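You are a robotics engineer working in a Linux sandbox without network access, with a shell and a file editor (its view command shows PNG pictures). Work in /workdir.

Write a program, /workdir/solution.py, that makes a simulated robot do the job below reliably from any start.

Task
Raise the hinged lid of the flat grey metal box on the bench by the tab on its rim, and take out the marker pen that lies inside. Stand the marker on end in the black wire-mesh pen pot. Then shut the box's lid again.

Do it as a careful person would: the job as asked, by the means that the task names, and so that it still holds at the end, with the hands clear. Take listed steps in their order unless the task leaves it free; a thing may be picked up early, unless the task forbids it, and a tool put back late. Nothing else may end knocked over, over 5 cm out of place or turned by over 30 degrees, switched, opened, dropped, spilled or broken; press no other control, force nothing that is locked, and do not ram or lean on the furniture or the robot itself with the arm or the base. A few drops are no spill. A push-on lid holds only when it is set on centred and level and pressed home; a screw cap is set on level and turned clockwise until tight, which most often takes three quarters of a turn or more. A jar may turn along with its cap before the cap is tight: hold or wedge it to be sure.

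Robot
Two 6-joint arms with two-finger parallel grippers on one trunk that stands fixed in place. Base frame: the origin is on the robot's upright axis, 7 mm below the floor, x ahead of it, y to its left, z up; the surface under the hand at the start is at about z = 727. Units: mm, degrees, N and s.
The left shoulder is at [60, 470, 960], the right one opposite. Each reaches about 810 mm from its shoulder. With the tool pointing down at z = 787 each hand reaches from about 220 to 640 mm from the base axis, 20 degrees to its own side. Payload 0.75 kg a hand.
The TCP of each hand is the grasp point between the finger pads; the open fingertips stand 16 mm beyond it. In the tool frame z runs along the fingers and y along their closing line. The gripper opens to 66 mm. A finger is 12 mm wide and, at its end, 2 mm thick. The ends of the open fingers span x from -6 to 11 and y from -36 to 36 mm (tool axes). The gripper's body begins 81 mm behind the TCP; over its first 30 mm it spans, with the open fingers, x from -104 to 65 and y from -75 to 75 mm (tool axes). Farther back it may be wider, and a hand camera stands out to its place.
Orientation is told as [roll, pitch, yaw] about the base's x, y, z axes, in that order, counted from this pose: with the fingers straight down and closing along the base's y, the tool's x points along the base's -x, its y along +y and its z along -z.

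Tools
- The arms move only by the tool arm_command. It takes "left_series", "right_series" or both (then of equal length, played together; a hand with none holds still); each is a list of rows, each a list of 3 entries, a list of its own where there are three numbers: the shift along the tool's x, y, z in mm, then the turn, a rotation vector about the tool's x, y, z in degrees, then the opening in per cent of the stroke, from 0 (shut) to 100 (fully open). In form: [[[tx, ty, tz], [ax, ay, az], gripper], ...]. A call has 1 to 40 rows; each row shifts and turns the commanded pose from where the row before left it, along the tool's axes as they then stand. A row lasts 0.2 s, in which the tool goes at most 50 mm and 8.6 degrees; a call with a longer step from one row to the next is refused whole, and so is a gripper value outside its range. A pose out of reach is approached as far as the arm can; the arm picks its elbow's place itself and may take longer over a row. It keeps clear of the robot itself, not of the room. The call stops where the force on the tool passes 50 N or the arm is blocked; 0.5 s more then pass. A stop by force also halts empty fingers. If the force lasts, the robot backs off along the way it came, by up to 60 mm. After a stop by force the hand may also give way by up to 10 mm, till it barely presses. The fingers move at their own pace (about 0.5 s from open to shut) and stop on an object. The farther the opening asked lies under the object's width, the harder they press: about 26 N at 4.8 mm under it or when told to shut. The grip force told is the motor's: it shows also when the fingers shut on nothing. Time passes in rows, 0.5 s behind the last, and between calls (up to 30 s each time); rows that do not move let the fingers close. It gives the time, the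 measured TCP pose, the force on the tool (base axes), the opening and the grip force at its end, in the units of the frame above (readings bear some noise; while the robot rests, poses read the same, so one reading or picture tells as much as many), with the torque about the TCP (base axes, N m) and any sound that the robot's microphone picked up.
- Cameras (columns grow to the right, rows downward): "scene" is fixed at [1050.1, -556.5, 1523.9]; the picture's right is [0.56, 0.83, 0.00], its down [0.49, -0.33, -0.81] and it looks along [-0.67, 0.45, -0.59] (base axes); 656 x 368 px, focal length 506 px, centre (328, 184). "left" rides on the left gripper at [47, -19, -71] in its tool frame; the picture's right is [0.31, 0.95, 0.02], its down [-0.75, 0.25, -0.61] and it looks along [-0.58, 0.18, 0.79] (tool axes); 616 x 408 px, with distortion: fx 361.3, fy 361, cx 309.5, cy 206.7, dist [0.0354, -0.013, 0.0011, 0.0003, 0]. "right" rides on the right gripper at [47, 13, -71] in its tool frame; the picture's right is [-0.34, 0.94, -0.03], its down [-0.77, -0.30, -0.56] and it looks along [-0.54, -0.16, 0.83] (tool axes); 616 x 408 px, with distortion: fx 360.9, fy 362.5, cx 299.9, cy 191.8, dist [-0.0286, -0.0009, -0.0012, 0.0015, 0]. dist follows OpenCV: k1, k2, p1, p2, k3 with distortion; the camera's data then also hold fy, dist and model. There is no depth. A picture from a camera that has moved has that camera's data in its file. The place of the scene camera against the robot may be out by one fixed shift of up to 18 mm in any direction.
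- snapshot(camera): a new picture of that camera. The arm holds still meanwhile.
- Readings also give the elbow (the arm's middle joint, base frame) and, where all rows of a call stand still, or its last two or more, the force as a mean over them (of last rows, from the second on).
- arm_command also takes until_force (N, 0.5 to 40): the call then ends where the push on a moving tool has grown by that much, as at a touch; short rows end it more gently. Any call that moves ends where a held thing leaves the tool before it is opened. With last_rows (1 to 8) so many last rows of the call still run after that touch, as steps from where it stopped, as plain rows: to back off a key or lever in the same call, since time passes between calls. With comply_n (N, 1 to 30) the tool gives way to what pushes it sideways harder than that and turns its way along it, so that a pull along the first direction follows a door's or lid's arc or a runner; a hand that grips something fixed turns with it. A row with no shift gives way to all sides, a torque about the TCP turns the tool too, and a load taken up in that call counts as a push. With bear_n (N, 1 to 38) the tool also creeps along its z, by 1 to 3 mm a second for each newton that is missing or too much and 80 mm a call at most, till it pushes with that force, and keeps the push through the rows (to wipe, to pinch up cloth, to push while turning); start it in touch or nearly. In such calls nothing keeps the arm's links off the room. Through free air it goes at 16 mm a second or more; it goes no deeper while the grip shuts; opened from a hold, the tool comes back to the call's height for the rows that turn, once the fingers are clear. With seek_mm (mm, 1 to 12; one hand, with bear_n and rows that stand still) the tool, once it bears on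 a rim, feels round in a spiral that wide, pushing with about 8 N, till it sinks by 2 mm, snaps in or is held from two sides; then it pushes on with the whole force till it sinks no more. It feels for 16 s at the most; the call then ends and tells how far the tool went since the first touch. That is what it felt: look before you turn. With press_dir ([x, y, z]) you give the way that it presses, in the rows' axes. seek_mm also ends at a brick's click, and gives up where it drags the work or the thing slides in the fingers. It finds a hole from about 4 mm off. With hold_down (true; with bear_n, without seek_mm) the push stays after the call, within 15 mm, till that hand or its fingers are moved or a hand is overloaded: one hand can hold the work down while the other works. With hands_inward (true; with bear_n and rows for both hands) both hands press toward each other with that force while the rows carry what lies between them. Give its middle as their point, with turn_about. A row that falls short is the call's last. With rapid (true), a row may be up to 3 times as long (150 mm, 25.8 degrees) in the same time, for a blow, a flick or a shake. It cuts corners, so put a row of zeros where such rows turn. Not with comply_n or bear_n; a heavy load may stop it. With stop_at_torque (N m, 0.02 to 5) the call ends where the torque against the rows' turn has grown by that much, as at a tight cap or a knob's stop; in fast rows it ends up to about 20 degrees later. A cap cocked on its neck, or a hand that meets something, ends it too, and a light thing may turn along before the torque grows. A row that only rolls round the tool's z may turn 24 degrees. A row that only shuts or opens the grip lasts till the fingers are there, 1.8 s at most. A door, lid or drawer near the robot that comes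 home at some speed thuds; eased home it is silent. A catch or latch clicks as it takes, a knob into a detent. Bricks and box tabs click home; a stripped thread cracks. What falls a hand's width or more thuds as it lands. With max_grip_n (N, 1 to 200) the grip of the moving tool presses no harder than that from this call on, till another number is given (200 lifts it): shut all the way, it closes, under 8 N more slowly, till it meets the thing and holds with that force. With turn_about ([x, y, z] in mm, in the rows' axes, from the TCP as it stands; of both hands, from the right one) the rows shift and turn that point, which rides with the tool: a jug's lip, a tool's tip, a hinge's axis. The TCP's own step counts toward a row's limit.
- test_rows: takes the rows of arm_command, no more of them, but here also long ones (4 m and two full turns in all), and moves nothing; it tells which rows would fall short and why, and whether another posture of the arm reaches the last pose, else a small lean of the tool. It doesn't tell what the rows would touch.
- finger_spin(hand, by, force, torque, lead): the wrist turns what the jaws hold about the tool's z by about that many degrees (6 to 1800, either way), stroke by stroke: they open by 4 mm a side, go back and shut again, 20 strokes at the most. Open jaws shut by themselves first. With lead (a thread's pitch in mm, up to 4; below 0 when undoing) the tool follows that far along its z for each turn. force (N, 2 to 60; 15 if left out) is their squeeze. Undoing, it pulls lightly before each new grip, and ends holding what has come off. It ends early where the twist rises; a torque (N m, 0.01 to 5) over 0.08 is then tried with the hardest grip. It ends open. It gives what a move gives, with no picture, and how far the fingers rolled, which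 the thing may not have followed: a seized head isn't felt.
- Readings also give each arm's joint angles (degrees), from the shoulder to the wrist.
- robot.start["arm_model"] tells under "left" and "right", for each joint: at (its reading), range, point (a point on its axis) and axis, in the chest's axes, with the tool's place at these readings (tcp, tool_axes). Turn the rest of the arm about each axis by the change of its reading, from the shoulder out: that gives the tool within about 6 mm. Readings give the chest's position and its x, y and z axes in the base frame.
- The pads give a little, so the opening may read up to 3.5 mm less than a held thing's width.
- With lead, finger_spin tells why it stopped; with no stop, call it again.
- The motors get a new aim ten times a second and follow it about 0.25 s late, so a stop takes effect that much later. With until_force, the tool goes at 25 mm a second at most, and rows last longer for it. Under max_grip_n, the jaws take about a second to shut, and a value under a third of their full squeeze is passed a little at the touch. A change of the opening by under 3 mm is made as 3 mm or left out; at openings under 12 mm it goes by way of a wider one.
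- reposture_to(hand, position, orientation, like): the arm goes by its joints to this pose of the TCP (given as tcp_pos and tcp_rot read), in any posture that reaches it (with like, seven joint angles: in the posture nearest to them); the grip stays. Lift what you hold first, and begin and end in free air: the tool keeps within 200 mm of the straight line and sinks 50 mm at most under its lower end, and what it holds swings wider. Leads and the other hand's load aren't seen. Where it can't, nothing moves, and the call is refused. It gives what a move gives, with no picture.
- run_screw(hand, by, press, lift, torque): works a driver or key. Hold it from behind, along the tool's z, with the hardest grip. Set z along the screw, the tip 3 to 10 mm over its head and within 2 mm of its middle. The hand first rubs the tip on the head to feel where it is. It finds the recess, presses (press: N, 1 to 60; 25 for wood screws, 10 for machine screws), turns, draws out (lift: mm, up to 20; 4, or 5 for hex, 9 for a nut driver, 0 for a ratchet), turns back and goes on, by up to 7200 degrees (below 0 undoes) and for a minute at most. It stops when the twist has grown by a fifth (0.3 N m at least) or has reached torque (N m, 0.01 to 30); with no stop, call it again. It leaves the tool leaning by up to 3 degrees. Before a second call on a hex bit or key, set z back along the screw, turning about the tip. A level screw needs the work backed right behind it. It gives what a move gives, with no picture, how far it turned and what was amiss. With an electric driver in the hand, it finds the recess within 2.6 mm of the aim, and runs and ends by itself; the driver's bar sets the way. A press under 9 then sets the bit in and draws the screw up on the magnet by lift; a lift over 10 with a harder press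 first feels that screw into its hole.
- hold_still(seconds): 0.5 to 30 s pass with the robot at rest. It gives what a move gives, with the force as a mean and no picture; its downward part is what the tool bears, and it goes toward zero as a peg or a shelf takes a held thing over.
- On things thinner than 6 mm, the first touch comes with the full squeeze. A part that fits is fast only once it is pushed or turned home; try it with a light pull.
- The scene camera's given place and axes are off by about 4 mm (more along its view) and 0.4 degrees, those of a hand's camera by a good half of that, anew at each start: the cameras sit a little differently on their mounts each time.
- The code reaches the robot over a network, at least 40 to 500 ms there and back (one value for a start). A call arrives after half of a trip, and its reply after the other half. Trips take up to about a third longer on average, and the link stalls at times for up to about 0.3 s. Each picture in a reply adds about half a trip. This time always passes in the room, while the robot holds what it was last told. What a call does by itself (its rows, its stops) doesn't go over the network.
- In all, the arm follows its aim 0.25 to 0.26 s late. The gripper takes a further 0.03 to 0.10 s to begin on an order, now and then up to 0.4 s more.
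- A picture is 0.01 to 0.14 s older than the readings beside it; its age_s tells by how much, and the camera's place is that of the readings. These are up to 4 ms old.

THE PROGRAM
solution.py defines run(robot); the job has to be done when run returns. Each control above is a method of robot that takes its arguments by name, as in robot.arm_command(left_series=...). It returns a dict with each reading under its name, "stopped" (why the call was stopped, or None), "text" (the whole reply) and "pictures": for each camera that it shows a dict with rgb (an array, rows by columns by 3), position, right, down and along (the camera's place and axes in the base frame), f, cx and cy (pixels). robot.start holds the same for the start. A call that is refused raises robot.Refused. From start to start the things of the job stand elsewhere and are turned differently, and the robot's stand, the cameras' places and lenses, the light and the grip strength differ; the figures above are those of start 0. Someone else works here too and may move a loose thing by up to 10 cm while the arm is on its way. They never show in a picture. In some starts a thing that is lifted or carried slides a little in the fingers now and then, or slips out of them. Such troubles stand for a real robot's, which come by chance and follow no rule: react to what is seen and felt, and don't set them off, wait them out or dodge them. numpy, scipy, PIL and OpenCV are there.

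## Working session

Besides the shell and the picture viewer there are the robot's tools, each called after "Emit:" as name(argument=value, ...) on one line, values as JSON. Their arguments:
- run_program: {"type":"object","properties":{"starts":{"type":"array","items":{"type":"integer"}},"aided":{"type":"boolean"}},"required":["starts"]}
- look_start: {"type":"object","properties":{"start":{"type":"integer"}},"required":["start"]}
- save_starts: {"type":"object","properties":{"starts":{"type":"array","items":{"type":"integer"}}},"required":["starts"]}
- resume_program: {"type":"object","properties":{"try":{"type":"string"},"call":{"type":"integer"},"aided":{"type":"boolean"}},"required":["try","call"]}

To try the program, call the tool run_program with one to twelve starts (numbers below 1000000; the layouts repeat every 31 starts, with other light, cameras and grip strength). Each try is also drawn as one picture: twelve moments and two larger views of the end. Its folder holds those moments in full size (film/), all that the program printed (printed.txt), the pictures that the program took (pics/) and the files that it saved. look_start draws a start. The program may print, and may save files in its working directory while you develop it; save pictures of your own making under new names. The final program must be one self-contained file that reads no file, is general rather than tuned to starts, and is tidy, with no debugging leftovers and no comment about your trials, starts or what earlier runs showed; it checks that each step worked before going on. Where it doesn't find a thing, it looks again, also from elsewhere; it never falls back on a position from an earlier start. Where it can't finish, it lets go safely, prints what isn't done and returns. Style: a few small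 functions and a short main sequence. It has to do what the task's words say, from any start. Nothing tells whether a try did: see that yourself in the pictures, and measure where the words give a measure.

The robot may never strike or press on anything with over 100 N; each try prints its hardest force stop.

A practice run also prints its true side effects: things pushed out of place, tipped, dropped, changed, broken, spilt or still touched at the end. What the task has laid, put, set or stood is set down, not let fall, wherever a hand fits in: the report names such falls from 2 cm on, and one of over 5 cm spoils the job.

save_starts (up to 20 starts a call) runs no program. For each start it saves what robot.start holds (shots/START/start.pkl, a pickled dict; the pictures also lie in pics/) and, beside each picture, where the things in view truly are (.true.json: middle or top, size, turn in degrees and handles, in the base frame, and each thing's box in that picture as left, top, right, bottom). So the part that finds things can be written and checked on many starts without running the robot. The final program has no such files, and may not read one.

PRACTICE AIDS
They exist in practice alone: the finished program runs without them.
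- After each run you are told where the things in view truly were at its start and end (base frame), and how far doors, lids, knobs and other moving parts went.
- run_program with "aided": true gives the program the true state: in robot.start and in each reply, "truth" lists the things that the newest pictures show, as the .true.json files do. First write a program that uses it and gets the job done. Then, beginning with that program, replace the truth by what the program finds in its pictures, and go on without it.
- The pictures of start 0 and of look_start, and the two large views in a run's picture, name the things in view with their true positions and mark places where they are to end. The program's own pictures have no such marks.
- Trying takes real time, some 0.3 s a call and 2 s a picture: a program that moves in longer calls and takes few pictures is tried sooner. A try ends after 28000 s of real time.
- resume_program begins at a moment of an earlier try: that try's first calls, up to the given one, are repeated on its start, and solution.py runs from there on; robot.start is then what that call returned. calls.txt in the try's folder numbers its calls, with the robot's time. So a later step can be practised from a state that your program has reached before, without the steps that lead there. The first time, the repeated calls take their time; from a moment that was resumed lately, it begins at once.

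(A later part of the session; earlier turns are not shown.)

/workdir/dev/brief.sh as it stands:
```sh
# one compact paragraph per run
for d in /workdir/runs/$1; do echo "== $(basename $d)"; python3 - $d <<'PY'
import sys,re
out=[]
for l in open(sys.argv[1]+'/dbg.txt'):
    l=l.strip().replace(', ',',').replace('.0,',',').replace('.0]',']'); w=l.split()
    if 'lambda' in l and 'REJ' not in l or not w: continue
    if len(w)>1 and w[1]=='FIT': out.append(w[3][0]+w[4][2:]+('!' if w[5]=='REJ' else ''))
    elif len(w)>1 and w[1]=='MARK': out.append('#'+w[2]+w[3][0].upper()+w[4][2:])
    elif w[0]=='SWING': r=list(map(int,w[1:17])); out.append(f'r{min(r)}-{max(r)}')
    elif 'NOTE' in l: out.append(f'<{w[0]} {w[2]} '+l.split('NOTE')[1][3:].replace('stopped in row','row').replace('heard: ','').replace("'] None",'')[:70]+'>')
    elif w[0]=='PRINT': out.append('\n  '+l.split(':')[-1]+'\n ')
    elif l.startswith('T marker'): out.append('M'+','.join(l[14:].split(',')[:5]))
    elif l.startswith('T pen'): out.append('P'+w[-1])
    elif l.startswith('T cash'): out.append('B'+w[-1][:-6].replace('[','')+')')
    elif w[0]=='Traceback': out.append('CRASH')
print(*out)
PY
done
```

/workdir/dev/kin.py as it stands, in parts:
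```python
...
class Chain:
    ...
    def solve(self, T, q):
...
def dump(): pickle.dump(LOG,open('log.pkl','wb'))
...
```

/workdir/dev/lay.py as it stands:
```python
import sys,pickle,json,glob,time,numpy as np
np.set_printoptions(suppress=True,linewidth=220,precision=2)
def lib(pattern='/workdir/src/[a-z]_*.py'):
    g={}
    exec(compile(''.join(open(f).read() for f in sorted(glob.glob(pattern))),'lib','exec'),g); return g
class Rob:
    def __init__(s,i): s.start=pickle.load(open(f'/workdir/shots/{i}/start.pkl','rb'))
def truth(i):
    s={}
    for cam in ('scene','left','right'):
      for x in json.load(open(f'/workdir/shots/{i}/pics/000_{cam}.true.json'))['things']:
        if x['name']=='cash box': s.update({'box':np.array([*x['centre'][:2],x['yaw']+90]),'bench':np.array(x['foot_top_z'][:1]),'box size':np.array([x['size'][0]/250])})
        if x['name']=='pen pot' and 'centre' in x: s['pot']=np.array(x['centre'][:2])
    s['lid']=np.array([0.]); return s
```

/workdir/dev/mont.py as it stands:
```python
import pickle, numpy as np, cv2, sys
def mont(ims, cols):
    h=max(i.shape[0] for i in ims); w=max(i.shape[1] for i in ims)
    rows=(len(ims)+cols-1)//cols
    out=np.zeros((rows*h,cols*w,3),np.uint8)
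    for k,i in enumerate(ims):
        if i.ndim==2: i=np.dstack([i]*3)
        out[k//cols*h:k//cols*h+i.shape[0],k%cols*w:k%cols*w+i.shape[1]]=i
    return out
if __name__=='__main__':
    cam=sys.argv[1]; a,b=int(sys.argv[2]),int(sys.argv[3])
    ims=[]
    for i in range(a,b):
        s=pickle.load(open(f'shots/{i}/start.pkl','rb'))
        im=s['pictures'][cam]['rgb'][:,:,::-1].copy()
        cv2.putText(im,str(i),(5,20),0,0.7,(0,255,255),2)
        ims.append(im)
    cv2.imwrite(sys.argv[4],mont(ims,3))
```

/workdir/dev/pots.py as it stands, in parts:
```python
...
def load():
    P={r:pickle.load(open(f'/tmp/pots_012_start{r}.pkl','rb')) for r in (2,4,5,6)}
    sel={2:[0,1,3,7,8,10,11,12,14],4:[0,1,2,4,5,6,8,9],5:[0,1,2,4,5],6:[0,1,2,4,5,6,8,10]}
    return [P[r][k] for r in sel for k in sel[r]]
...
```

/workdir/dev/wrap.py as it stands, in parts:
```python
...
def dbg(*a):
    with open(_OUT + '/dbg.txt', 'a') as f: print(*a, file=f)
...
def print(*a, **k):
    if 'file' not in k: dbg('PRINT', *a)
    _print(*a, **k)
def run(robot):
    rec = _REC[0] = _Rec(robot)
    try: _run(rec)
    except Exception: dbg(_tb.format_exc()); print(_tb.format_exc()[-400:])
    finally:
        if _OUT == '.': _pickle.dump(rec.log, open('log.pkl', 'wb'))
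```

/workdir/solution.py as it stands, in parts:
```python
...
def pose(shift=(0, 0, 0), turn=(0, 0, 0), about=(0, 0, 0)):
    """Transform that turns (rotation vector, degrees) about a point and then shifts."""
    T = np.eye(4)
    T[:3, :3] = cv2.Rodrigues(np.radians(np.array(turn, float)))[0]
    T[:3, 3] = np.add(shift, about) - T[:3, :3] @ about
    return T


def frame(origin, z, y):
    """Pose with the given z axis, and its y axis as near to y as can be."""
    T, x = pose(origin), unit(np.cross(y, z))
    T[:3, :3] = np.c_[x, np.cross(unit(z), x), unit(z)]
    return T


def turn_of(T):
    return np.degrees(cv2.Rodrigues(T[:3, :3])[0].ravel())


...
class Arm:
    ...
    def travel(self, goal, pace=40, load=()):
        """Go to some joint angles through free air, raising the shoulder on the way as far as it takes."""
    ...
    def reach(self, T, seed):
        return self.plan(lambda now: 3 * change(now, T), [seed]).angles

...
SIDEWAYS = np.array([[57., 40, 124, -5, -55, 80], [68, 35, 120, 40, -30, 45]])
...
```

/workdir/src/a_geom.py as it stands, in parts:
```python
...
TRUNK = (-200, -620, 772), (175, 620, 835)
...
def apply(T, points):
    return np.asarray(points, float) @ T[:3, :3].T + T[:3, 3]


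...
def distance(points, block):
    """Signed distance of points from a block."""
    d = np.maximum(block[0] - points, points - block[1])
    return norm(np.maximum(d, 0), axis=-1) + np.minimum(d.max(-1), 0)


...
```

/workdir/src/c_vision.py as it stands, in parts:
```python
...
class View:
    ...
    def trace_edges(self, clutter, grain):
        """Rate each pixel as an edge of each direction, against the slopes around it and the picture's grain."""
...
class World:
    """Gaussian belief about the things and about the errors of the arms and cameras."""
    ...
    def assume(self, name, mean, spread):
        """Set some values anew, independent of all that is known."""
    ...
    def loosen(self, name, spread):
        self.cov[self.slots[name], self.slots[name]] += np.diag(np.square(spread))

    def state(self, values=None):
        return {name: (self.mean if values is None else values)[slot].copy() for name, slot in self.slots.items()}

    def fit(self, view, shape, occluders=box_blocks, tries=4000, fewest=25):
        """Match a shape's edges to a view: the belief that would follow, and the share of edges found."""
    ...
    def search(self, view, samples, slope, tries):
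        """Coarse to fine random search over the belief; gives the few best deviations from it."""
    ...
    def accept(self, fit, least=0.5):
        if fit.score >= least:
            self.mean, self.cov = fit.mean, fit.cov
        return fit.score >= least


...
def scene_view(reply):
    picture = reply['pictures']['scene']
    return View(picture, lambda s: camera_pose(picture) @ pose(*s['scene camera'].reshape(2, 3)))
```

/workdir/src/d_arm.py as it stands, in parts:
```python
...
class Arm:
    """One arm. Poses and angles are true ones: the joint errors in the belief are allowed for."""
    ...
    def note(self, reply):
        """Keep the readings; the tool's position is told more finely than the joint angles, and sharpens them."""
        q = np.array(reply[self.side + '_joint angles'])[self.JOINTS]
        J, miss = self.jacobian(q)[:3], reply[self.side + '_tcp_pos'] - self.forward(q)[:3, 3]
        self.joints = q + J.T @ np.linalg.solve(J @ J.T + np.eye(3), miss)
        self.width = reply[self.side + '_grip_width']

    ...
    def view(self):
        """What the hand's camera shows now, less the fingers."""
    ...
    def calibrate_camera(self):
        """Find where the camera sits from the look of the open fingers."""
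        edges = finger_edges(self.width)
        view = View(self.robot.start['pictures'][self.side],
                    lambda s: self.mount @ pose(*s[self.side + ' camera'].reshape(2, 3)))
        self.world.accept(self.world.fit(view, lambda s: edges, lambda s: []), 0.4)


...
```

Emit:
run_program(starts=[30,17,22,16,2,6], aided=true)

```text
start 30: the program ran to its end; ended at 224 s after 92 calls; force stops 0; side effects: none; picture: runs/013_start30/film.png
truly, at the start (base frame, mm): cash box lid middle [428.0, 30.0, 809.0], turned to -0.0 degrees (shut 0.0, open 105.0); pen pot top [422.0, -258.0, 733.0], turned 156.0 degrees; cash box middle [432.0, 29.0, 758.0], turned -110.0 degrees; pen pot middle [422.0, -258.0, 778.0], turned 156.0 degrees; orange clasp middle [417.0, -410.0, 772.0], turned to -0.0 degrees (shut 0.0, open 80.0); orange carrying handle middle [477.0, -437.0, 799.0], turned to -0.0 degrees (shut 0.0, open 95.0); craft case lid middle [467.0, -433.0, 788.0], turned to -0.0 degrees (shut 0.0, open 112.0)
truly, at the end (base frame, mm): cash box lid middle [429.0, 31.0, 809.0], turned to -0.0 degrees (shut 0.0, open 105.0); marker pen middle [427.0, -258.0, 801.0], turned 31.0 degrees; pen pot top [422.0, -258.0, 733.0], turned 156.0 degrees; orange carrying handle middle [477.0, -437.0, 799.0], turned to -0.0 degrees (shut 0.0, open 95.0); craft case lid middle [467.0, -433.0, 788.0], turned to -0.0 degrees (shut 0.0, open 112.0); orange clasp middle [417.0, -410.0, 772.0], turned to -0.0 degrees (shut 0.0, open 80.0); pen pot middle [422.0, -258.0, 778.0], turned 156.0 degrees; craft case middle [465.0, -432.0, 755.0], turned -114.0 degrees
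truly, parts that move: cash box lid turns from 0 (shut) to 105 (open) degrees: -0 at the start, -0 to 105 on the way, -0 at the end; orange clasp turns from 0 (shut) to 80 (open) degrees: -0 at the start, -0 to -0 on the way, -0 at the end; orange carrying handle turns from 0 (shut) to 95 (open) degrees: -0 at the start, -0 to -0 on the way, -0 at the end; craft case lid turns from 0 (shut) to 112 (open) degrees: -0 at the start, -0 to -0 on the way, -0 at the end

start 17: the program ran to its end; ended at 145 s after 51 calls; force stops 0; side effects: none; picture: runs/013_start17/film.png
truly, at the start (base frame, mm): cash box lid middle [354.0, 27.0, 783.0], turned to -0.0 degrees (shut 0.0, open 105.0); pen pot top [304.0, -280.0, 715.0], turned -134.0 degrees; pen pot middle [304.0, -280.0, 760.0], turned -134.0 degrees; cash box middle [357.0, 27.0, 737.0], turned -89.0 degrees; orange carrying handle middle [423.0, -409.0, 782.0], turned to -0.0 degrees (shut 0.0, open 95.0); craft case lid middle [414.0, -413.0, 770.0], turned to -0.0 degrees (shut 0.0, open 112.0); orange clasp middle [363.0, -435.0, 755.0], turned to -0.0 degrees (shut 0.0, open 80.0); card trimming middle [517.0, -316.0, 713.0], turned 67.0 degrees; craft case middle [412.0, -414.0, 737.0], turned -67.0 degrees; card trimming middle [535.0, -304.0, 714.0], turned 32.0 degrees; beige film offcut middle [506.0, -341.0, 711.0], its own corners [[497.0, -327.0, 711.0], [501.0, -356.0, 711.0], [515.0, -354.0, 711.0], [510.0, -325.0, 711.0]], 100% lying open; card trimming middle [531.0, -341.0, 713.0], turned -18.0 degrees; card trimming middle [545.0, -327.0, 714.0], turned -51.0 degrees; green film offcut middle [545.0, -334.0, 712.0], its own corners [[528.0, -316.0, 712.0],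 [537.0, -357.0, 711.0], [563.0, -353.0, 714.0], [554.0, -310.0, 711.0]], 100% lying open; pink film offcut middle [510.0, -372.0, 711.0], its own corners [[503.0, -365.0, 711.0], [506.0, -381.0, 711.0], [516.0, -380.0, 711.0], [514.0, -363.0, 711.0]], 100% lying open; card trimming middle [537.0, -353.0, 714.0], turned -34.0 degrees
truly, at the end (base frame, mm): cash box lid middle [354.0, 27.0, 783.0], turned to -0.0 degrees (shut 0.0, open 105.0); pen pot top [304.0, -280.0, 715.0], turned -134.0 degrees; orange carrying handle middle [423.0, -409.0, 782.0], turned to -0.0 degrees (shut 0.0, open 95.0); craft case lid middle [414.0, -413.0, 770.0], turned to -0.0 degrees (shut 0.0, open 112.0); orange clasp middle [363.0, -435.0, 755.0], turned to -0.0 degrees (shut 0.0, open 80.0); pen pot middle [304.0, -280.0, 760.0], turned -134.0 degrees; craft case middle [412.0, -414.0, 737.0], turned -67.0 degrees
truly, parts that move: cash box lid turns from 0 (shut) to 105 (open) degrees: -0 at the start, -0 to -0 on the way, -0 at the end; orange carrying handle turns from 0 (shut) to 95 (open) degrees: -0 at the start, -0 to -0 on the way, -0 at the end; craft case lid turns from 0 (shut) to 112 (open) degrees: -0 at the start, -0 to -0 on the way, -0 at the end; orange clasp turns from 0 (shut) to 80 (open) degrees: -0 at the start, -0 to -0 on the way, -0 at the end
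trying to open the box: a pose was out of reach
trying to open the box: a pose was out of reach
trying to open the box: a pose was out of reach
trying to open the box: a pose was out of reach
not done: open the box

start 22: the program ran to its end; ended at 132 s after 49 calls; force stops 0; side effects: none; picture: runs/013_start22/film.png
truly, at the start (base frame, mm): cash box lid middle [365.0, 145.0, 790.0], turned to -0.0 degrees (shut 0.0, open 105.0); pen pot top [349.0, -157.0, 725.0], turned 47.0 degrees; pen pot middle [349.0, -157.0, 770.0], turned 47.0 degrees; cash box middle [368.0, 146.0, 746.0], turned -80.0 degrees; orange carrying handle middle [438.0, -291.0, 791.0], turned to -0.0 degrees (shut 0.0, open 95.0); craft case lid middle [433.0, -300.0, 780.0], turned to -0.0 degrees (shut 0.0, open 112.0); card trimming middle [553.0, -172.0, 723.0], turned 73.0 degrees; craft case middle [432.0, -302.0, 747.0], turned -28.0 degrees; beige film offcut middle [544.0, -197.0, 721.0], its own corners [[534.0, -185.0, 721.0], [541.0, -213.0, 721.0], [554.0, -210.0, 721.0], [547.0, -182.0, 721.0]], 100% lying open; card trimming middle [570.0, -158.0, 723.0], turned 38.0 degrees; card trimming middle [570.0, -195.0, 723.0], turned -11.0 degrees; pink film offcut middle [551.0, -229.0, 721.0], its own corners [[544.0, -222.0, 721.0], [548.0, -238.0, 721.0], [559.0, -235.0, 721.0], [555.0, -219.0, 721.0]], 100% lying open; card trimming middle [582.0, -180.0, 723.0], turned -45.0 degrees; green film offcut middle [583.0, -187.0, 722.0], its own corners [[564.0, -171.0, 723.0], [578.0, -211.0, 721.0], [602.0, -204.0, 725.0], [589.0, -162.0, 721.0]], 100% lying open; card trimming middle [577.0, -205.0, 723.0], turned -51.0 degrees; cream film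 offcut middle [559.0, -249.0, 726.0], its own corners [[572.0, -248.0, 723.0], [550.0, -240.0, 726.0], [550.0, -245.0, 733.0], [571.0, -252.0, 731.0]], 86% lying open
truly, at the end (base frame, mm): cash box lid middle [369.0, 147.0, 790.0], turned to -0.0 degrees (shut 0.0, open 105.0); pen pot top [349.0, -157.0, 725.0], turned 47.0 degrees; orange carrying handle middle [438.0, -291.0, 791.0], turned to -0.0 degrees (shut 0.0, open 95.0); craft case lid middle [433.0, -300.0, 780.0], turned to -0.0 degrees (shut 0.0, open 112.0); craft case middle [432.0, -302.0, 747.0], turned -28.0 degrees
truly, parts that move: cash box lid turns from 0 (shut) to 105 (open) degrees: -0 at the start, -0 to -0 on the way, -0 at the end; orange carrying handle turns from 0 (shut) to 95 (open) degrees: -0 at the start, -0 to -0 on the way, -0 at the end; craft case lid turns from 0 (shut) to 112 (open) degrees: -0 at the start, -0 to -0 on the way, -0 at the end
trying to open the box: a pose was out of reach
trying to open the box: a pose was out of reach
trying to open the box: a pose was out of reach
trying to open the box: a pose was out of reach
not done: open the box

start 16: the program ran to its end; ended at 256 s after 95 calls; force stops 0; side effects: none; picture: runs/013_start16/film.png
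truly, at the start (base frame, mm): cash box lid middle [423.0, -5.0, 788.0], turned to -0.0 degrees (shut 0.0, open 105.0); pen pot top [275.0, -313.0, 718.0], turned -147.0 degrees; cash box middle [427.0, -6.0, 740.0], turned -103.0 degrees; orange carrying handle middle [451.0, -427.0, 785.0], turned to -0.0 degrees (shut 0.0, open 95.0); craft case lid middle [441.0, -430.0, 773.0], turned to -0.0 degrees (shut 0.0, open 112.0); pen pot middle [275.0, -313.0, 763.0], turned -147.0 degrees; orange clasp middle [388.0, -446.0, 758.0], turned to -0.0 degrees (shut 0.0, open 80.0); craft case middle [440.0, -430.0, 740.0], turned -73.0 degrees; card trimming middle [559.0, -369.0, 716.0], turned 61.0 degrees; beige film offcut middle [545.0, -393.0, 714.0], its own corners [[538.0, -379.0, 714.0], [539.0, -408.0, 714.0], [553.0, -408.0, 714.0], [551.0, -378.0, 714.0]], 100% lying open; card trimming middle [579.0, -360.0, 717.0], turned 26.0 degrees; pink film offcut middle [546.0, -425.0, 714.0], its own corners [[540.0, -417.0, 714.0], [541.0, -433.0, 714.0], [552.0, -433.0, 714.0], [551.0, -416.0, 714.0]], 100% lying open; card trimming middle [571.0, -396.0, 716.0], turned -25.0 degrees; cream film offcut middle [549.0, -446.0, 720.0], its own corners [[562.0, -449.0, 717.0], [543.0, -436.0, 720.0], [542.0, -441.0, 726.0], [560.0, -452.0, 724.0]], 86% lying open; card trimming middle [585.0, -384.0, 717.0], turned -57.0 degrees; green film offcut middle [586.0, -391.0, 715.0], its own corners [[570.0, -371.0, 715.0], [575.0, -413.0, 714.0], [601.0, -412.0, 717.0], [597.0, -368.0, 714.0]], 100% lying open
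truly, at the end (base frame, mm): cash box lid middle [427.0, -7.0, 788.0], turned to -0.0 degrees (shut 0.0, open 105.0); marker pen middle [283.0, -311.0, 786.0], turned 58.0 degrees; pen pot top [275.0, -313.0, 718.0], turned -147.0 degrees; orange carrying handle middle [451.0, -427.0, 785.0], turned to -0.0 degrees (shut 0.0, open 95.0); craft case lid middle [441.0, -430.0, 773.0], turned to -0.0 degrees (shut 0.0, open 112.0); pen pot middle [275.0, -313.0, 763.0], turned -147.0 degrees
truly, parts that move: cash box lid turns from 0 (shut) to 105 (open) degrees: -0 at the start, -0 to 105 on the way, -0 at the end; orange carrying handle turns from 0 (shut) to 95 (open) degrees: -0 at the start, -0 to -0 on the way, -0 at the end; craft case lid turns from 0 (shut) to 112 (open) degrees: -0 at the start, -0 to -0 on the way, -0 at the end; orange clasp turns from 0 (shut) to 80 (open) degrees: -0 at the start, -0 to -0 on the way, -0 at the end

start 2: the program ran to its end; ended at 348 s after 130 calls; force stops 0; side effects: none; picture: runs/013_start2/film.png
truly, at the start (base frame, mm): cash box lid middle [398.0, 43.0, 785.0], turned to -0.0 degrees (shut 0.0, open 105.0); pen pot top [302.0, -258.0, 717.0], turned 86.0 degrees; cash box middle [402.0, 43.0, 739.0], turned -81.0 degrees; pen pot middle [302.0, -258.0, 762.0], turned 86.0 degrees; orange carrying handle middle [468.0, -378.0, 783.0], turned to -0.0 degrees (shut 0.0, open 95.0); orange clasp middle [402.0, -381.0, 756.0], turned to -0.0 degrees (shut 0.0, open 80.0); craft case lid middle [457.0, -378.0, 772.0], turned to -0.0 degrees (shut 0.0, open 112.0); craft case middle [455.0, -378.0, 739.0], turned -87.0 degrees; card trimming middle [546.0, -308.0, 715.0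], turned 65.0 degrees; beige film offcut middle [534.0, -332.0, 713.0], its own corners [[526.0, -319.0, 713.0], [529.0, -348.0, 713.0], [543.0, -346.0, 713.0], [539.0, -317.0, 713.0]], 100% lying open; card trimming middle [565.0, -297.0, 715.0], turned 30.0 degrees; piece of cardboard middle [733.0, 176.0, 714.0], turned -91.0 degrees; white blossom sprig middle [719.0, 18.0, 751.0], turned 51.0 degrees; coral blossom sprig middle [690.0, -54.0, 752.0], turned -17.0 degrees; card trimming middle [560.0, -333.0, 715.0], turned -21.0 degrees; pink film offcut middle [537.0, -364.0, 713.0], its own corners [[531.0, -357.0, 713.0], [533.0, -373.0, 713.0], [543.0, -372.0, 713.0], [542.0, -355.0, 713.0]], 100% lying open
truly, at the end (base frame, mm): cash box lid middle [526.0, 63.0, 843.0], turned to 105.0 degrees (shut 0.0, open 105.0); marker pen middle [303.0, -275.0, 783.0], turned -98.0 degrees; pen pot top [302.0, -258.0, 717.0], turned 86.0 degrees; orange carrying handle middle [468.0, -378.0, 783.0], turned to -0.0 degrees (shut 0.0, open 95.0); craft case lid middle [457.0, -378.0, 772.0], turned to -0.0 degrees (shut 0.0, open 112.0); orange clasp middle [402.0, -381.0, 756.0], turned to -0.0 degrees (shut 0.0, open 80.0); pen pot middle [302.0, -258.0, 762.0], turned 86.0 degrees; craft case middle [455.0, -378.0, 739.0], turned -87.0 degrees
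truly, parts that move: cash box lid turns from 0 (shut) to 105 (open) degrees: -0 at the start, -0 to 105 on the way, 105 at the end; orange carrying handle turns from 0 (shut) to 95 (open) degrees: -0 at the start, -0 to -0 on the way, -0 at the end; orange clasp turns from 0 (shut) to 80 (open) degrees: -0 at the start, -0 to -0 on the way, -0 at the end; craft case lid turns from 0 (shut) to 112 (open) degrees: -0 at the start, -0 to -0 on the way, -0 at the end
trying to stand the marker in the pot: the marker is not in the pot
trying to stand the marker in the pot: the marker or the pot has moved
trying to stand the marker in the pot: the marker or the pot has moved
trying to stand the marker in the pot: the marker or the pot has moved
not done: stand the marker in the pot

start 6: the program ran to its end; ended at 293 s after 108 calls; force stops 0; side effects: none; picture: runs/013_start6/film.png
truly, at the start (base frame, mm): cash box lid middle [395.0, -19.0, 787.0], turned to -0.0 degrees (shut 0.0, open 105.0); pen pot top [376.0, -206.0, 721.0], turned 160.0 degrees; pen pot middle [376.0, -206.0, 766.0], turned 160.0 degrees; cash box middle [398.0, -19.0, 742.0], turned -89.0 degrees; orange clasp middle [346.0, -381.0, 761.0], turned to -0.0 degrees (shut 0.0, open 80.0); orange carrying handle middle [402.0, -416.0, 788.0], turned to -0.0 degrees (shut 0.0, open 95.0); craft case lid middle [393.0, -411.0, 776.0], turned to -0.0 degrees (shut 0.0, open 112.0); craft case middle [391.0, -410.0, 743.0], turned -122.0 degrees; card trimming middle [511.0, -346.0, 719.0], turned 62.0 degrees; card trimming middle [530.0, -336.0, 720.0], turned 27.0 degrees; beige film offcut middle [498.0, -370.0, 717.0], its own corners [[490.0, -356.0, 717.0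], [492.0, -385.0, 717.0], [505.0, -385.0, 717.0], [503.0, -355.0, 717.0]], 100% lying open
truly, at the end (base frame, mm): cash box lid middle [398.0, -19.0, 787.0], turned to -0.0 degrees (shut 0.0, open 105.0); marker pen middle [378.0, -209.0, 789.0], turned 105.0 degrees; pen pot top [376.0, -206.0, 721.0], turned 160.0 degrees; orange carrying handle middle [402.0, -416.0, 788.0], turned to -0.0 degrees (shut 0.0, open 95.0); craft case lid middle [393.0, -411.0, 776.0], turned to -0.0 degrees (shut 0.0, open 112.0); orange clasp middle [346.0, -381.0, 761.0], turned to -0.0 degrees (shut 0.0, open 80.0); craft case middle [391.0, -410.0, 743.0], turned -122.0 degrees; pen pot middle [376.0, -206.0, 766.0], turned 160.0 degrees
truly, parts that move: cash box lid turns from 0 (shut) to 105 (open) degrees: -0 at the start, -0 to 105 on the way, -0 at the end; orange clasp turns from 0 (shut) to 80 (open) degrees: -0 at the start, -0 to -0 on the way, -0 at the end; orange carrying handle turns from 0 (shut) to 95 (open) degrees: -0 at the start, -0 to -0 on the way, -0 at the end; craft case lid turns from 0 (shut) to 112 (open) degrees: -0 at the start, -0 to -0 on the way, -0 at the end
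trying to stand the marker in the pot: a pose was out of reach
trying to shut the box: the tab is not where it was
```

```bash
cd /workdir && cp solution.py dev/sol013.py; sh dev/brief.sh '013*' | cut -c1-700; grep -h NOTE runs/013_start{17,22,6}/dbg.txt | sed 's/, /,/g' | cut -c1-420 | awk 'NR==1||NR==5||NR>=9'
```

```text
== 013_start16
B(-0,509,-25) P[275,-313,763] b80 p83 b75 b93 b80 b65 B(68.6,512,-27) M[430,-7,727],-103,0 b76 r3-9 B(105,512,-27) b60 p59 #12S25 p75 #14S28 b73 #16L68 p84 b87 #19L50 B(105,513,-27) M[273,-315,897],179,90 p57 #21H84 M[280,-313,795],-134,92 M[283,-311,786],58,89 p54 #23S70 b64 b60 b69 B(32.6,513,-26) b58 <89 left thud> r3-8 B(-0,514,-27) b75
== 013_start17
B(-0,440,29) P[304,-280,760] b80 p84 b85 b87 b78 <10 left left hand out of reach,approached as far as the arm can: row 5 (row 5:> 
   a pose was out of reach
  b82 b83 b78 <22 left left hand out of reach,approached as far as the arm can: row 4 (row 4:> 
   a pose was out of reach
  b83 b84 b79 <34 left left hand out of reach,approached as far as the arm can: row 4 (row 4:> 
   a pose was out of reach
  <38 left left hand out of reach,approached as far as the arm can: row 5 (row 5:> b83 b87 b76 <46 left left hand out of reach,approached as far as the arm can: row 6 (row 6:> 
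   a pose was out of reach
  
   open the box
 
== 013_start2
B(-0,484,56) P[302,-258,762] b89 p74 b78 b68 b78 b73 B(68.4,484,56) M[402,43,726],-81,0 b62 r5-9 B(105,484,56) b68 p57 #12S13 p78 #14S26 b68 #16L68 p27! b60 #19L51 M[303,-260,903],-45,90 p64 #21H76 M[308,-256,794],-90,94 M[303,-275,783],-98,110 p65 #23S36 p71 #25S47 
   the marker is not in the pot
  p65 #27S39 p73 #29S43 b74 #31L25 b70 #33L44 b62 #35L28 b00! #37L62 p51 b00! #40L20 
   the marker or the pot has moved
  p64 #42S35 p68 #44S45 b73 #46L25 b72 #48L44 b64 #50L29 b00! #52L63 p52 b00! #55L20 
   the marker or the pot has moved
  p65 #57S39 p71 #59S43 b74 #61L23 b73 #63L43 b67 #65L29 b00! #67L62 p52 b00! #70L19 
   the marker or the pot has moved
  
   stand the marker in the pot
 
== 013_start22
B(-0,448,160) b90 p80 b75 P[349,-157,770] b74 b83 <10 left left hand out of reach,approached as far as the arm can: row 5 (row 5:> 
   a pose was out of reach
  b79 b74 b85 <22 left left hand out of reach,approached as far as the arm can: row 4 (row 4:> 
   a pose was out of reach
  b80 b73 b83 <34 left left hand out of reach,approached as far as the arm can: row 4 (row 4:> 
   a pose was out of reach
  <36 left left hand out of reach,approached as far as the arm can: row 6 (row 6:> B(-0,451,160) b73 b73 b81 <45 left left hand out of reach,approached as far as the arm can: row 5 (row 5:> 
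   a pose was out of reach
  <47 left left hand out of reach,approached as far as the arm can: row 6 (row 6:> 
   open the box
 
== 013_start30
B(-0,520,-3) P[422,-258,778] b82 p70 b75 b85 b72 b53 B(67.6,523,-5) M[436,28,742],-111,0 b71 r0-9 B(105,523,-5) b60 p70 #12S22 p70 #14S20 b73 #16L71 p67 b90 #19L53 B(105,519,-4) M[420,-263,911],-98,90 p60 #21H72 M[426,-260,810],-105,91 M[427,-258,801],31,90 p61 #23S61 b67 b58 b70 B(32.5,519,-4) b46 r2-10 B(-0,520,-5) b83
== 013_start6
B(-0,479,-18) P[376,-206,766] b86 p79 b73 b81 b81 b61 B(68,482,-18) M[402,-19,730],-90,0 b72 r2-10 B(105,482,-18) b70 p79 #12S22 p78 #14S35 b61 #16L83 p81 b77 #19L51 M[377,-210,913],88,86 p59 #21H79 M[378,-207,800],94,88 <60 right right hand out of reach,approached as far as the arm can: row 20 (row > 
   a pose was out of reach
  M[378,-209,789],105,89 p65 #23S87 b70 b65 b41! 
   the tab is not where it was
  b69 b65 b67 B(32.5,482,-18) b65 r3-9 B(-0,482,-18) b73
10 32.0 left 6 p [255.7,45.9,798.4] q [65,31,132,-1,-43,81] F [-4,9,9] w 50.0 0.1 NOTE ["left hand out of reach,approached as far as the arm can: row 5 (row 5: the arm would meet the robot's body; short by 14.0 mm and 1.0 degrees)"] None
46 132.0 left 7 p [260.6,43.4,795.2] q [64,32,131,-3,-43,82] F [-5,8,11] w 51.1 0.0 NOTE ["left hand out of reach,approached as far as the arm can: row 6 (row 6: the arm would meet the robot's body; short by 7.0 mm and 0.0 degrees)"] None
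36 95.5 left 7 p [250.3,167.8,811.7] q [62,18,153,10,-44,73] F [3,-9,-14] w 59.1 0.0 NOTE ["left hand out of reach,approached as far as the arm can: row 6 (row 6: the arm would meet the robot's body; short by 6.0 mm and 0.0 degrees)"] None
45 122.2 left 6 p [267.0,151.8,797.1] q [62,24,148,14,-48,71] F [-6,6,12] w 55.1 0.0 NOTE ["left hand out of reach,approached as far as the arm can: row 5 (row 5: the arm would meet the robot's body; short by 14.0 mm and 0.0 degrees)"] None
47 125.2 left 7 p [253.8,168.5,813.3] q [62,19,153,13,-47,71] F [5,-7,-16] w 55.1 0.0 NOTE ["left hand out of reach,approached as far as the arm can: row 6 (row 6: the arm would meet the robot's body; short by 5.0 mm and 0.0 degrees)"] None
60 168.2 right 40 p [530.3,-422.8,919.5] q [6,7,124,-50,0,-82] F [-11,-3,4] w 65.9 0.1 NOTE ["right hand out of reach,approached as far as the arm can: row 20 (row 20: the arm can't take that pose from this posture; short by 5.0 mm and 3.0 degrees)"] None
```

```bash
cd /workdir && grep -h "REJ" runs/013_start6/dbg.txt | cut -c1-80; grep -h "FIT" runs/013_start30/dbg.txt | tail -2 | cut -c1-80; python3 - <<'EOF'
import sys,cv2
sys.path.insert(0,'dev')
from mont import mont
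L=[('2',23),('2',25),('2',37),('2',33),('6',26),('30',27)]
cv2.imwrite('view/a.png',mont([cv2.imread(f'runs/013_start{s}/fit{n:03d}.jpg') for s,n in L],3))
EOF
```

```text
74 FIT 26 box 0.41 REJ [718.4] [404.9, -22.7, 0.1] [0.932] [105.0]
81 FIT 27 box 0.46 ok [729.4] [433.5, 24.8, -21.3] [1.077] [33.0]
91 FIT 28 box 0.83 ok (0.83/60 0.83/60 0.17/-15 0.36/7) [729.5] [432.9, 23.6, -2
```

View /workdir/view/a.png

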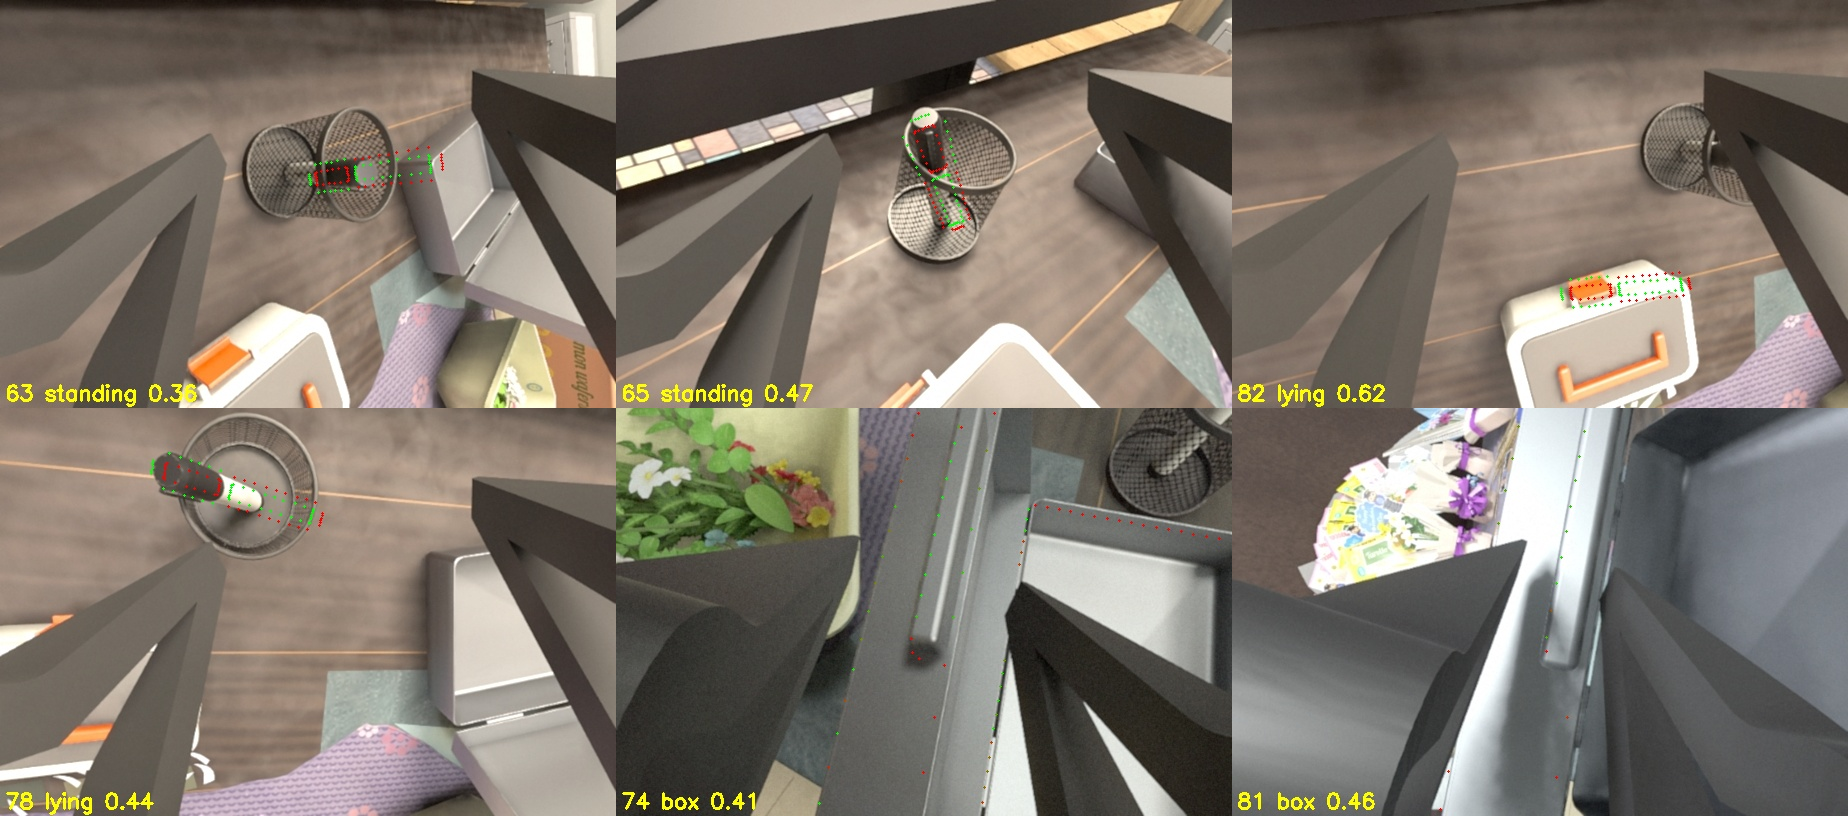

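```bash
cd /workdir/dev && cat > filt.py <<'EOF'
# offline filter over a run's accepted box / pot fits
from lay import *
import cv2,re
cv2.setNumThreads(1)
g=lib(); globals().update(g)
def filt(run,walk=0.,extra=None,show=True):
    log=pickle.load(open(f'/workdir/runs/{run}/log.pkl','rb'))
    class R:
        start=log[0][2]; now=None
        @classmethod
        def snapshot(c,camera): return c.now
    w=World(); w.assume('wobble',0,[1]*6); w.assume('scene camera',0,[10]*3+[.5]*3); w.assume('bench',722,[12]); w.assume('box size',1,[.06]); w.assume('lid',0,[.2])
    t=truth(int(run.split('start')[1])%31); w.assume('box',t['box'],[20,20,4]); w.assume('pot',t['pot'],[20,20])
    A={s:Arm(R,w,s) for s in ('left','right')}
    for a in A.values(): a.calibrate_camera()
    out=[]
    for l in open(f'/workdir/runs/{run}/dbg.txt'):
        x=l.split()
        if len(x)<5 or x[1]!='FIT' or x[3] not in ('box','pot') or float(x[4])<.35: continue
        n=int(x[0]); cam=log[n][1]['camera']; R.now=log[n][2]
        if cam=='scene': v=scene_view(R.now)
        else:
            a=A[cam]; q0=a.joints; a.note([r for k,kw,r in log[:n] if k in('start','arm_command')][-1]); w.loosen(cam+' joints',np.array(walk)*np.sqrt(norm(a.joints-q0)/100)*np.ones(6)); v=a.view()
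        if x[3]=='box':
            lid=float(x[-1].strip('[]')); mid=10<lid<95
            w.assume('lid',lid if mid else 105*(lid>50),[2 if mid else .2]); w.loosen('box',(2,2,.5) if mid or out and out[-1][4] else (.8,.8,.2)); f=w.fit(v,box_edges,tries=1500)
        else: mid=False; w.loosen('pot',(1,1)); v.trace_edges(.8,.001); f=w.fit(v,pot_edges,tries=1500,fewest=100)
        d=f.mean-w.mean; zz=d@np.linalg.solve(w.cov+1e-10*np.eye(len(d)),d); w.accept(f,.3); out.append((n,cam[0]+x[3][0],f.score,zz,mid,w.state()))
        if extra: extra(n,cam,w,A,R.now,v)
        if len(out)>19: break
    if show: print(run,walk,*['%s%d/%d'%(o[1],100*o[2],o[3]) for o in out],'mean %.3f'%np.mean([o[2] for o in out]))
    return out
if __name__=='__main__':
    for walk in eval(sys.argv[2]): filt(sys.argv[1],walk)
EOF
export OMP_NUM_THREADS=1 OPENBLAS_NUM_THREADS=1; time ( (for r in 6 30; do python3 filt.py 013_start$r 0,0.3,0.8; done) >/tmp/o1 & (for r in 16 2; do python3 filt.py 013_start$r 0,0.3,0.8; done) > /tmp/o2; wait); cat /tmp/o1 /tmp/o2
```

```text
013_start6 0 sb85/1 sp79/0 lb72/1 lb80/1 lb80/1 lb62/0 lb74/1 lb69/2 rp79/2 rp76/5 rb60/11 sp80/0 rb76/7 lp59/3 rp64/1 lb69/1 lb65/2 lb50/15 lb68/3 lb64/2 mean 0.712
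013_start6 0.3 sb85/1 sp79/0 lb72/1 lb80/0 lb80/1 lb63/1 lb73/0 lb74/0 rp80/2 rp78/2 rb62/6 sp79/0 rb79/2 lp61/0 rp64/0 lb70/0 lb66/1 lb62/15 lb69/1 lb67/0 mean 0.728
013_start6 0.8 sb85/1 sp79/0 lb72/1 lb81/0 lb81/0 lb65/0 lb74/0 lb74/0 rp79/2 rp77/1 rb64/3 sp78/0 rb79/0 lp59/1 rp66/3 lb70/0 lb65/1 lb67/5 lb69/0 lb67/0 mean 0.730
013_start30 0 sb83/2 sp70/0 lb74/0 lb85/1 lb72/2 lb54/1 lb70/1 lb60/8 rp69/1 rp73/5 rb74/2 sp66/0 rb92/3 lp60/3 rp59/0 lb65/8 lb58/4 lb69/0 lb47/0 lb83/1 mean 0.696
013_start30 0.3 sb83/2 sp70/0 lb74/0 lb85/0 lb73/0 lb54/1 lb70/0 lb68/3 rp70/4 rp68/8 rb71/3 sp66/0 rb93/2 lp61/1 rp61/1 lb68/6 lb60/2 lb71/0 lb44/0 lb83/0 mean 0.701
013_start30 0.8 sb83/2 sp70/0 lb74/0 lb86/0 lb74/0 lb52/0 lb69/0 lb70/1 rp71/2 rp72/1 rb72/1 sp66/0 rb93/1 lp61/1 rp61/2 lb69/2 lb59/1 lb71/0 lb51/0 lb82/0 mean 0.708
013_start16 0 sb80/0 sp83/0 lb75/2 lb92/2 lb80/4 lb64/1 lb75/0 lb60/8 rp59/6 rp72/8 rb72/4 sp83/0 rb87/3 lp57/2 rp53/1 lb65/3 lb61/3 lb68/1 lb58/0 lb74/1 mean 0.715
013_start16 0.3 sb80/0 sp83/0 lb75/2 lb93/1 lb81/0 lb64/0 lb77/0 lb69/2 rp60/6 rp77/7 rb72/3 sp83/0 rb90/1 lp57/0 rp55/0 lb68/1 lb61/2 lb69/0 lb63/0 lb74/0 mean 0.730
013_start16 0.8 sb80/0 sp83/0 lb75/2 lb93/0 lb81/0 lb65/0 lb73/0 lb70/1 rp60/5 rp78/3 rb73/1 sp83/0 rb91/0 lp57/0 rp59/1 lb68/1 lb62/1 lb71/0 lb65/0 lb74/0 mean 0.736
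013_start2 0 sb89/0 sp73/3 lb79/1 lb68/5 lb78/0 lb74/1 lb64/2 lb68/1 rp57/8 rp78/3 rb69/10 rb74/3 lp63/1 rp65/0 rp70/1 rp66/0 rp72/0 rb73/1 rb72/2 rb92/4 mean 0.725
013_start2 0.3 sb89/0 sp73/3 lb79/1 lb68/3 lb78/0 lb73/1 lb66/1 lb71/0 rp58/8 rp77/1 rb70/8 rb78/0 lp64/0 rp66/1 rp71/0 rp66/0 rp72/0 rb72/2 rb72/0 rb95/0 mean 0.735
013_start2 0.8 sb89/0 sp73/3 lb79/1 lb68/1 lb77/0 lb70/1 lb68/0 lb71/0 rp59/8 rp79/0 rb72/4 rb79/0 lp64/0 rp66/2 rp71/0 rp66/0 rp72/0 rb72/2 rb74/0 rb96/0 mean 0.737
real	1m26.188s
user	2m49.416s
sys	0m0.939s
```

```bash
cd /workdir && cat > dev/exp3.py <<'EOF'

def run(robot):
    import pickle, re
    w = World(); w.assume('wobble', 0, [1] * 6)
    for k, v in {'bench': [712], 'box': [600, 0, 0], 'box size': [1], 'lid': [0], 'pot': [300, -400]}.items(): w.assume(k, v, [1] * len(v))
    arm = Arm(robot, w, 'left'); right = Arm(robot, w, 'right'); right.travel(right.HOME)
    def hand(p, head, pitch, roll):
        return pose(p, (0, 0, head)) @ pose(turn=(pitch, 0, 0)) @ frame((0, 0, 0), (0, -1, 0), (0, 0, -1)) @ pose(turn=(0, 0, roll))
    arm.travel(arm.reach(hand((340, 40, 900), 30, 30, 0), SIDEWAYS[1]))
    rng = np.random.default_rng(1); out = []
    for k in range(150):
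        par = (rng.uniform(0, 150), rng.uniform(750, 830), rng.uniform(0, 70), rng.uniform(0, 65), rng.uniform(-50, 10))
        A = hand((400, *par[:2]), *par[2:]); B = pose((-230, 0, 0)) @ A
        rows = [[S[:3, 3].tolist(), turn_of(S).tolist(), 60] for S in (inv(arm.command) @ A, inv(A) @ B)]
        r = robot.test_rows(left_series=rows)
        out.append((par, B, r['text']))
        if k < 2: print(r['text'][:700], list(r))
    pickle.dump(out, open('probe.pkl', 'wb'))
EOF
cat src/[a-z]_*.py dev/exp3.py > solution.py
```

```text
(no output)
```

Emit:
run_program(starts=[30], aided=true)

```text
start 30: the program ran to its end; ended at 24 s after 152 calls; force stops 0; side effects: none; picture: runs/014_start30/film.png
truly, at the start (base frame, mm): cash box lid middle [428.0, 30.0, 809.0], turned to -0.0 degrees (shut 0.0, open 105.0); pen pot top [422.0, -258.0, 733.0], turned 156.0 degrees; cash box middle [432.0, 29.0, 758.0], turned -110.0 degrees; pen pot middle [422.0, -258.0, 778.0], turned 156.0 degrees; orange clasp middle [417.0, -410.0, 772.0], turned to -0.0 degrees (shut 0.0, open 80.0); orange carrying handle middle [477.0, -437.0, 799.0], turned to -0.0 degrees (shut 0.0, open 95.0); craft case lid middle [467.0, -433.0, 788.0], turned to -0.0 degrees (shut 0.0, open 112.0)
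truly, at the end (base frame, mm): cash box lid middle [428.0, 30.0, 809.0], turned to -0.0 degrees (shut 0.0, open 105.0); cash box middle [432.0, 29.0, 758.0], turned -110.0 degrees; pen pot middle [422.0, -258.0, 778.0], turned 156.0 degrees; orange carrying handle middle [477.0, -437.0, 799.0], turned to -0.0 degrees (shut 0.0, open 95.0); craft case lid middle [467.0, -433.0, 788.0], turned to -0.0 degrees (shut 0.0, open 112.0); orange clasp middle [417.0, -410.0, 772.0], turned to -0.0 degrees (shut 0.0, open 80.0); craft case middle [465.0, -432.0, 755.0], turned -114.0 degrees; coral blossom sprig middle [730.0, -67.0, 768.0], turned -16.0 degrees; white blossom sprig middle [758.0, 5.0, 767.0], turned 52.0 degrees
truly, parts that move: cash box lid turns from 0 (shut) to 105 (open) degrees: -0 at the start, -0 to -0 on the way, -0 at the end; orange clasp turns from 0 (shut) to 80 (open) degrees: -0 at the start, -0 to -0 on the way, -0 at the end; orange carrying handle turns from 0 (shut) to 95 (open) degrees: -0 at the start, -0 to -0 on the way, -0 at the end; craft case lid turns from 0 (shut) to 112 (open) degrees: -0 at the start, -0 to -0 on the way, -0 at the end
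left hand would fall short: row 1, 2 (row 1: joint 6 at its end (1 is at the shoulder); short by 65.0 mm and 23.0 degrees; no clear posture reaches the last pose from here) ['stopped', 'text', 'left hand would fall short', 'truth', 'pictures']
left hand would fall short: row 2 (row 2: the arm would meet the robot's body; short by 104.0 mm and 0.0 degrees; no clear posture reaches the last pose from here) ['stopped', 'text', 'left hand would fall short', 'truth', 'pictures']
```

```bash
cd /workdir/dev && cat > t24.py <<'EOF'
from lay import *
import re,collections
globals().update(lib())
P=pickle.load(open('/workdir/runs/014_start30/probe.pkl','rb')); D=[]
print(collections.Counter(re.sub(r'[\d.]+ (mm|deg)','',t)[28:85] for _,_,t in P))
w=World(); a=Arm(Rob(30),w,'left')
for par,B,t in P:
    m=re.search(r"\(row 2: the arm would meet the robot's body; short by ([\d.]+) mm and ([\d.]+)",t)
    if m: D.append((par,pose((float(m[1]),0,0))@B,float(m[2])))
print(len(D))
for par,T,deg in sorted(D,key=lambda d:d[0][3])[::3]:
    d=distance(apply(T,a.body[:,:3]),TRUNK)-a.body[:,3]
    print(np.round(par).astype(int),int(T[0,3]),deg,d.argmin(),int(d.min()),int(d[-1]))
pickle.dump(D,open('/tmp/D.pkl','wb'))
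EOF
python3 t24.py
```

```text
Counter({"row 2 (row 2: the arm would meet the robot's body; short ": 121, 'row 1, 2 (row 1: joint 6 at its end (1 is at the shoulder': 26, "row 1, 2 (row 1: the arm can't take that pose from this p": 2, "row 1, 2 (row 1: the arm would meet the robot's body; sho": 1})
121
[ 54 794  65   0 -40] 387 0.0 14 -18 114
[ 69 821  22   1   0] 279 0.0 14 -21 10
[108 772   9   3 -40] 238 0.0 14 -19 5
[  9 801   3   4 -45] 245 0.0 9 -10 30
[ 84 820  14   7 -26] 251 0.0 14 -20 21
[ 67 780  33   8 -37] 314 0.0 14 -19 58
[ 12 789  15   9 -20] 255 0.0 14 -20 2
[ 95 816  65  11  -1] 316 0.0 13 -34 38
[ 46 782  66  13   9] 377 0.0 14 -25 96
[128 785   0  14  -4] 241 0.0 15 -3 -3
[ 86 813  35  15 -44] 288 0.0 14 -21 56
[ 58 795  43  16 -26] 292 0.0 13 -34 32
[ 41 796  56  17 -33] 304 0.0 13 -34 48
[ 55 759  14  18 -31] 251 0.0 14 -20 9
[117 752  12  20 -18] 246 0.0 14 -16 -1
[  5 754  61  22 -31] 361 0.0 14 -26 103
[ 57 804  14  23 -17] 240 0.0 9 -12 12
[119 775  52  24 -32] 301 0.0 13 -34 47
[ 63 758  44  25  -6] 330 0.0 14 -21 60
[ 33 776  38  26 -29] 283 0.0 13 -23 32
[ 23 789  63  27 -15] 295 0.0 12 -15 37
[100 763  31  29 -12] 262 0.0 13 -30 1
[ 43 808   9  31 -29] 243 0.0 9 -10 35
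[ 42 794  39  32 -25] 283 0.0 9 -9 41
[118 774  54  34 -41] 297 0.0 13 -11 62
[ 63 816  29  36 -48] 274 0.0 9 -13 76
[ 84 781  55  39   2] 285 0.0 9 -9 23
[ 98 784  61  41  -1] 290 0.0 9 -10 35
[ 92 753  13  44 -16] 241 0.0 9 -7 -3
[114 798  64  45 -20] 297 0.0 9 -8 70
[102 785  29  46 -32] 274 0.0 9 -8 49
[143 757  22  47 -48] 272 0.0 9 -8 55
[ 40 773   7  48 -11] 222 0.0 9 -10 -4
[  9 757  67  49 -30] 295 0.0 4 -9 72
[ 77 759  44  50 -13] 278 0.0 9 -9 34
[121 772  44  52   3] 266 0.0 9 -10 11
[124 810   9  52   0] 216 0.0 9 -6 27
[ 83 784  64  56 -37] 291 0.0 4 -8 87
[ 12 818  60  57 -22] 248 0.0 4 3 61
[ 84 822  60  60   6] 246 0.0 9 11 44
[ 54 826  57  64 -38] 236 0.0 4 24 76
```

```bash
cd /workdir && sed -i 's/par = (.*/par = (rng.uniform(0, 150), rng.uniform(745, 800), rng.uniform(5, 55), rng.uniform(0, 60), rng.uniform(-15, 60))/; s/if k < 2: print.*/pass/; s/range(150)/range(220)/' dev/exp3.py && cat src/[a-z]_*.py dev/exp3.py > solution.py
```

```text
(no output)
```

Emit:
run_program(starts=[30], aided=true)

```text
start 30: the program ran to its end; ended at 32 s after 222 calls; force stops 0; side effects: none; picture: runs/015_start30/film.png
truly, at the start (base frame, mm): cash box lid middle [428.0, 30.0, 809.0], turned to -0.0 degrees (shut 0.0, open 105.0); pen pot top [422.0, -258.0, 733.0], turned 156.0 degrees; cash box middle [432.0, 29.0, 758.0], turned -110.0 degrees; pen pot middle [422.0, -258.0, 778.0], turned 156.0 degrees; orange clasp middle [417.0, -410.0, 772.0], turned to -0.0 degrees (shut 0.0, open 80.0); orange carrying handle middle [477.0, -437.0, 799.0], turned to -0.0 degrees (shut 0.0, open 95.0); craft case lid middle [467.0, -433.0, 788.0], turned to -0.0 degrees (shut 0.0, open 112.0)
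truly, at the end (base frame, mm): cash box lid middle [428.0, 30.0, 809.0], turned to -0.0 degrees (shut 0.0, open 105.0); cash box middle [432.0, 29.0, 758.0], turned -110.0 degrees; pen pot middle [422.0, -258.0, 778.0], turned 156.0 degrees; orange carrying handle middle [477.0, -437.0, 799.0], turned to -0.0 degrees (shut 0.0, open 95.0); craft case lid middle [467.0, -433.0, 788.0], turned to -0.0 degrees (shut 0.0, open 112.0); orange clasp middle [417.0, -410.0, 772.0], turned to -0.0 degrees (shut 0.0, open 80.0); craft case middle [465.0, -432.0, 755.0], turned -114.0 degrees; coral blossom sprig middle [730.0, -67.0, 768.0], turned -16.0 degrees; white blossom sprig middle [758.0, 5.0, 767.0], turned 52.0 degrees
truly, parts that move: cash box lid turns from 0 (shut) to 105 (open) degrees: -0 at the start, -0 to -0 on the way, -0 at the end; orange clasp turns from 0 (shut) to 80 (open) degrees: -0 at the start, -0 to -0 on the way, -0 at the end; orange carrying handle turns from 0 (shut) to 95 (open) degrees: -0 at the start, -0 to -0 on the way, -0 at the end; craft case lid turns from 0 (shut) to 112 (open) degrees: -0 at the start, -0 to -0 on the way, -0 at the end
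```

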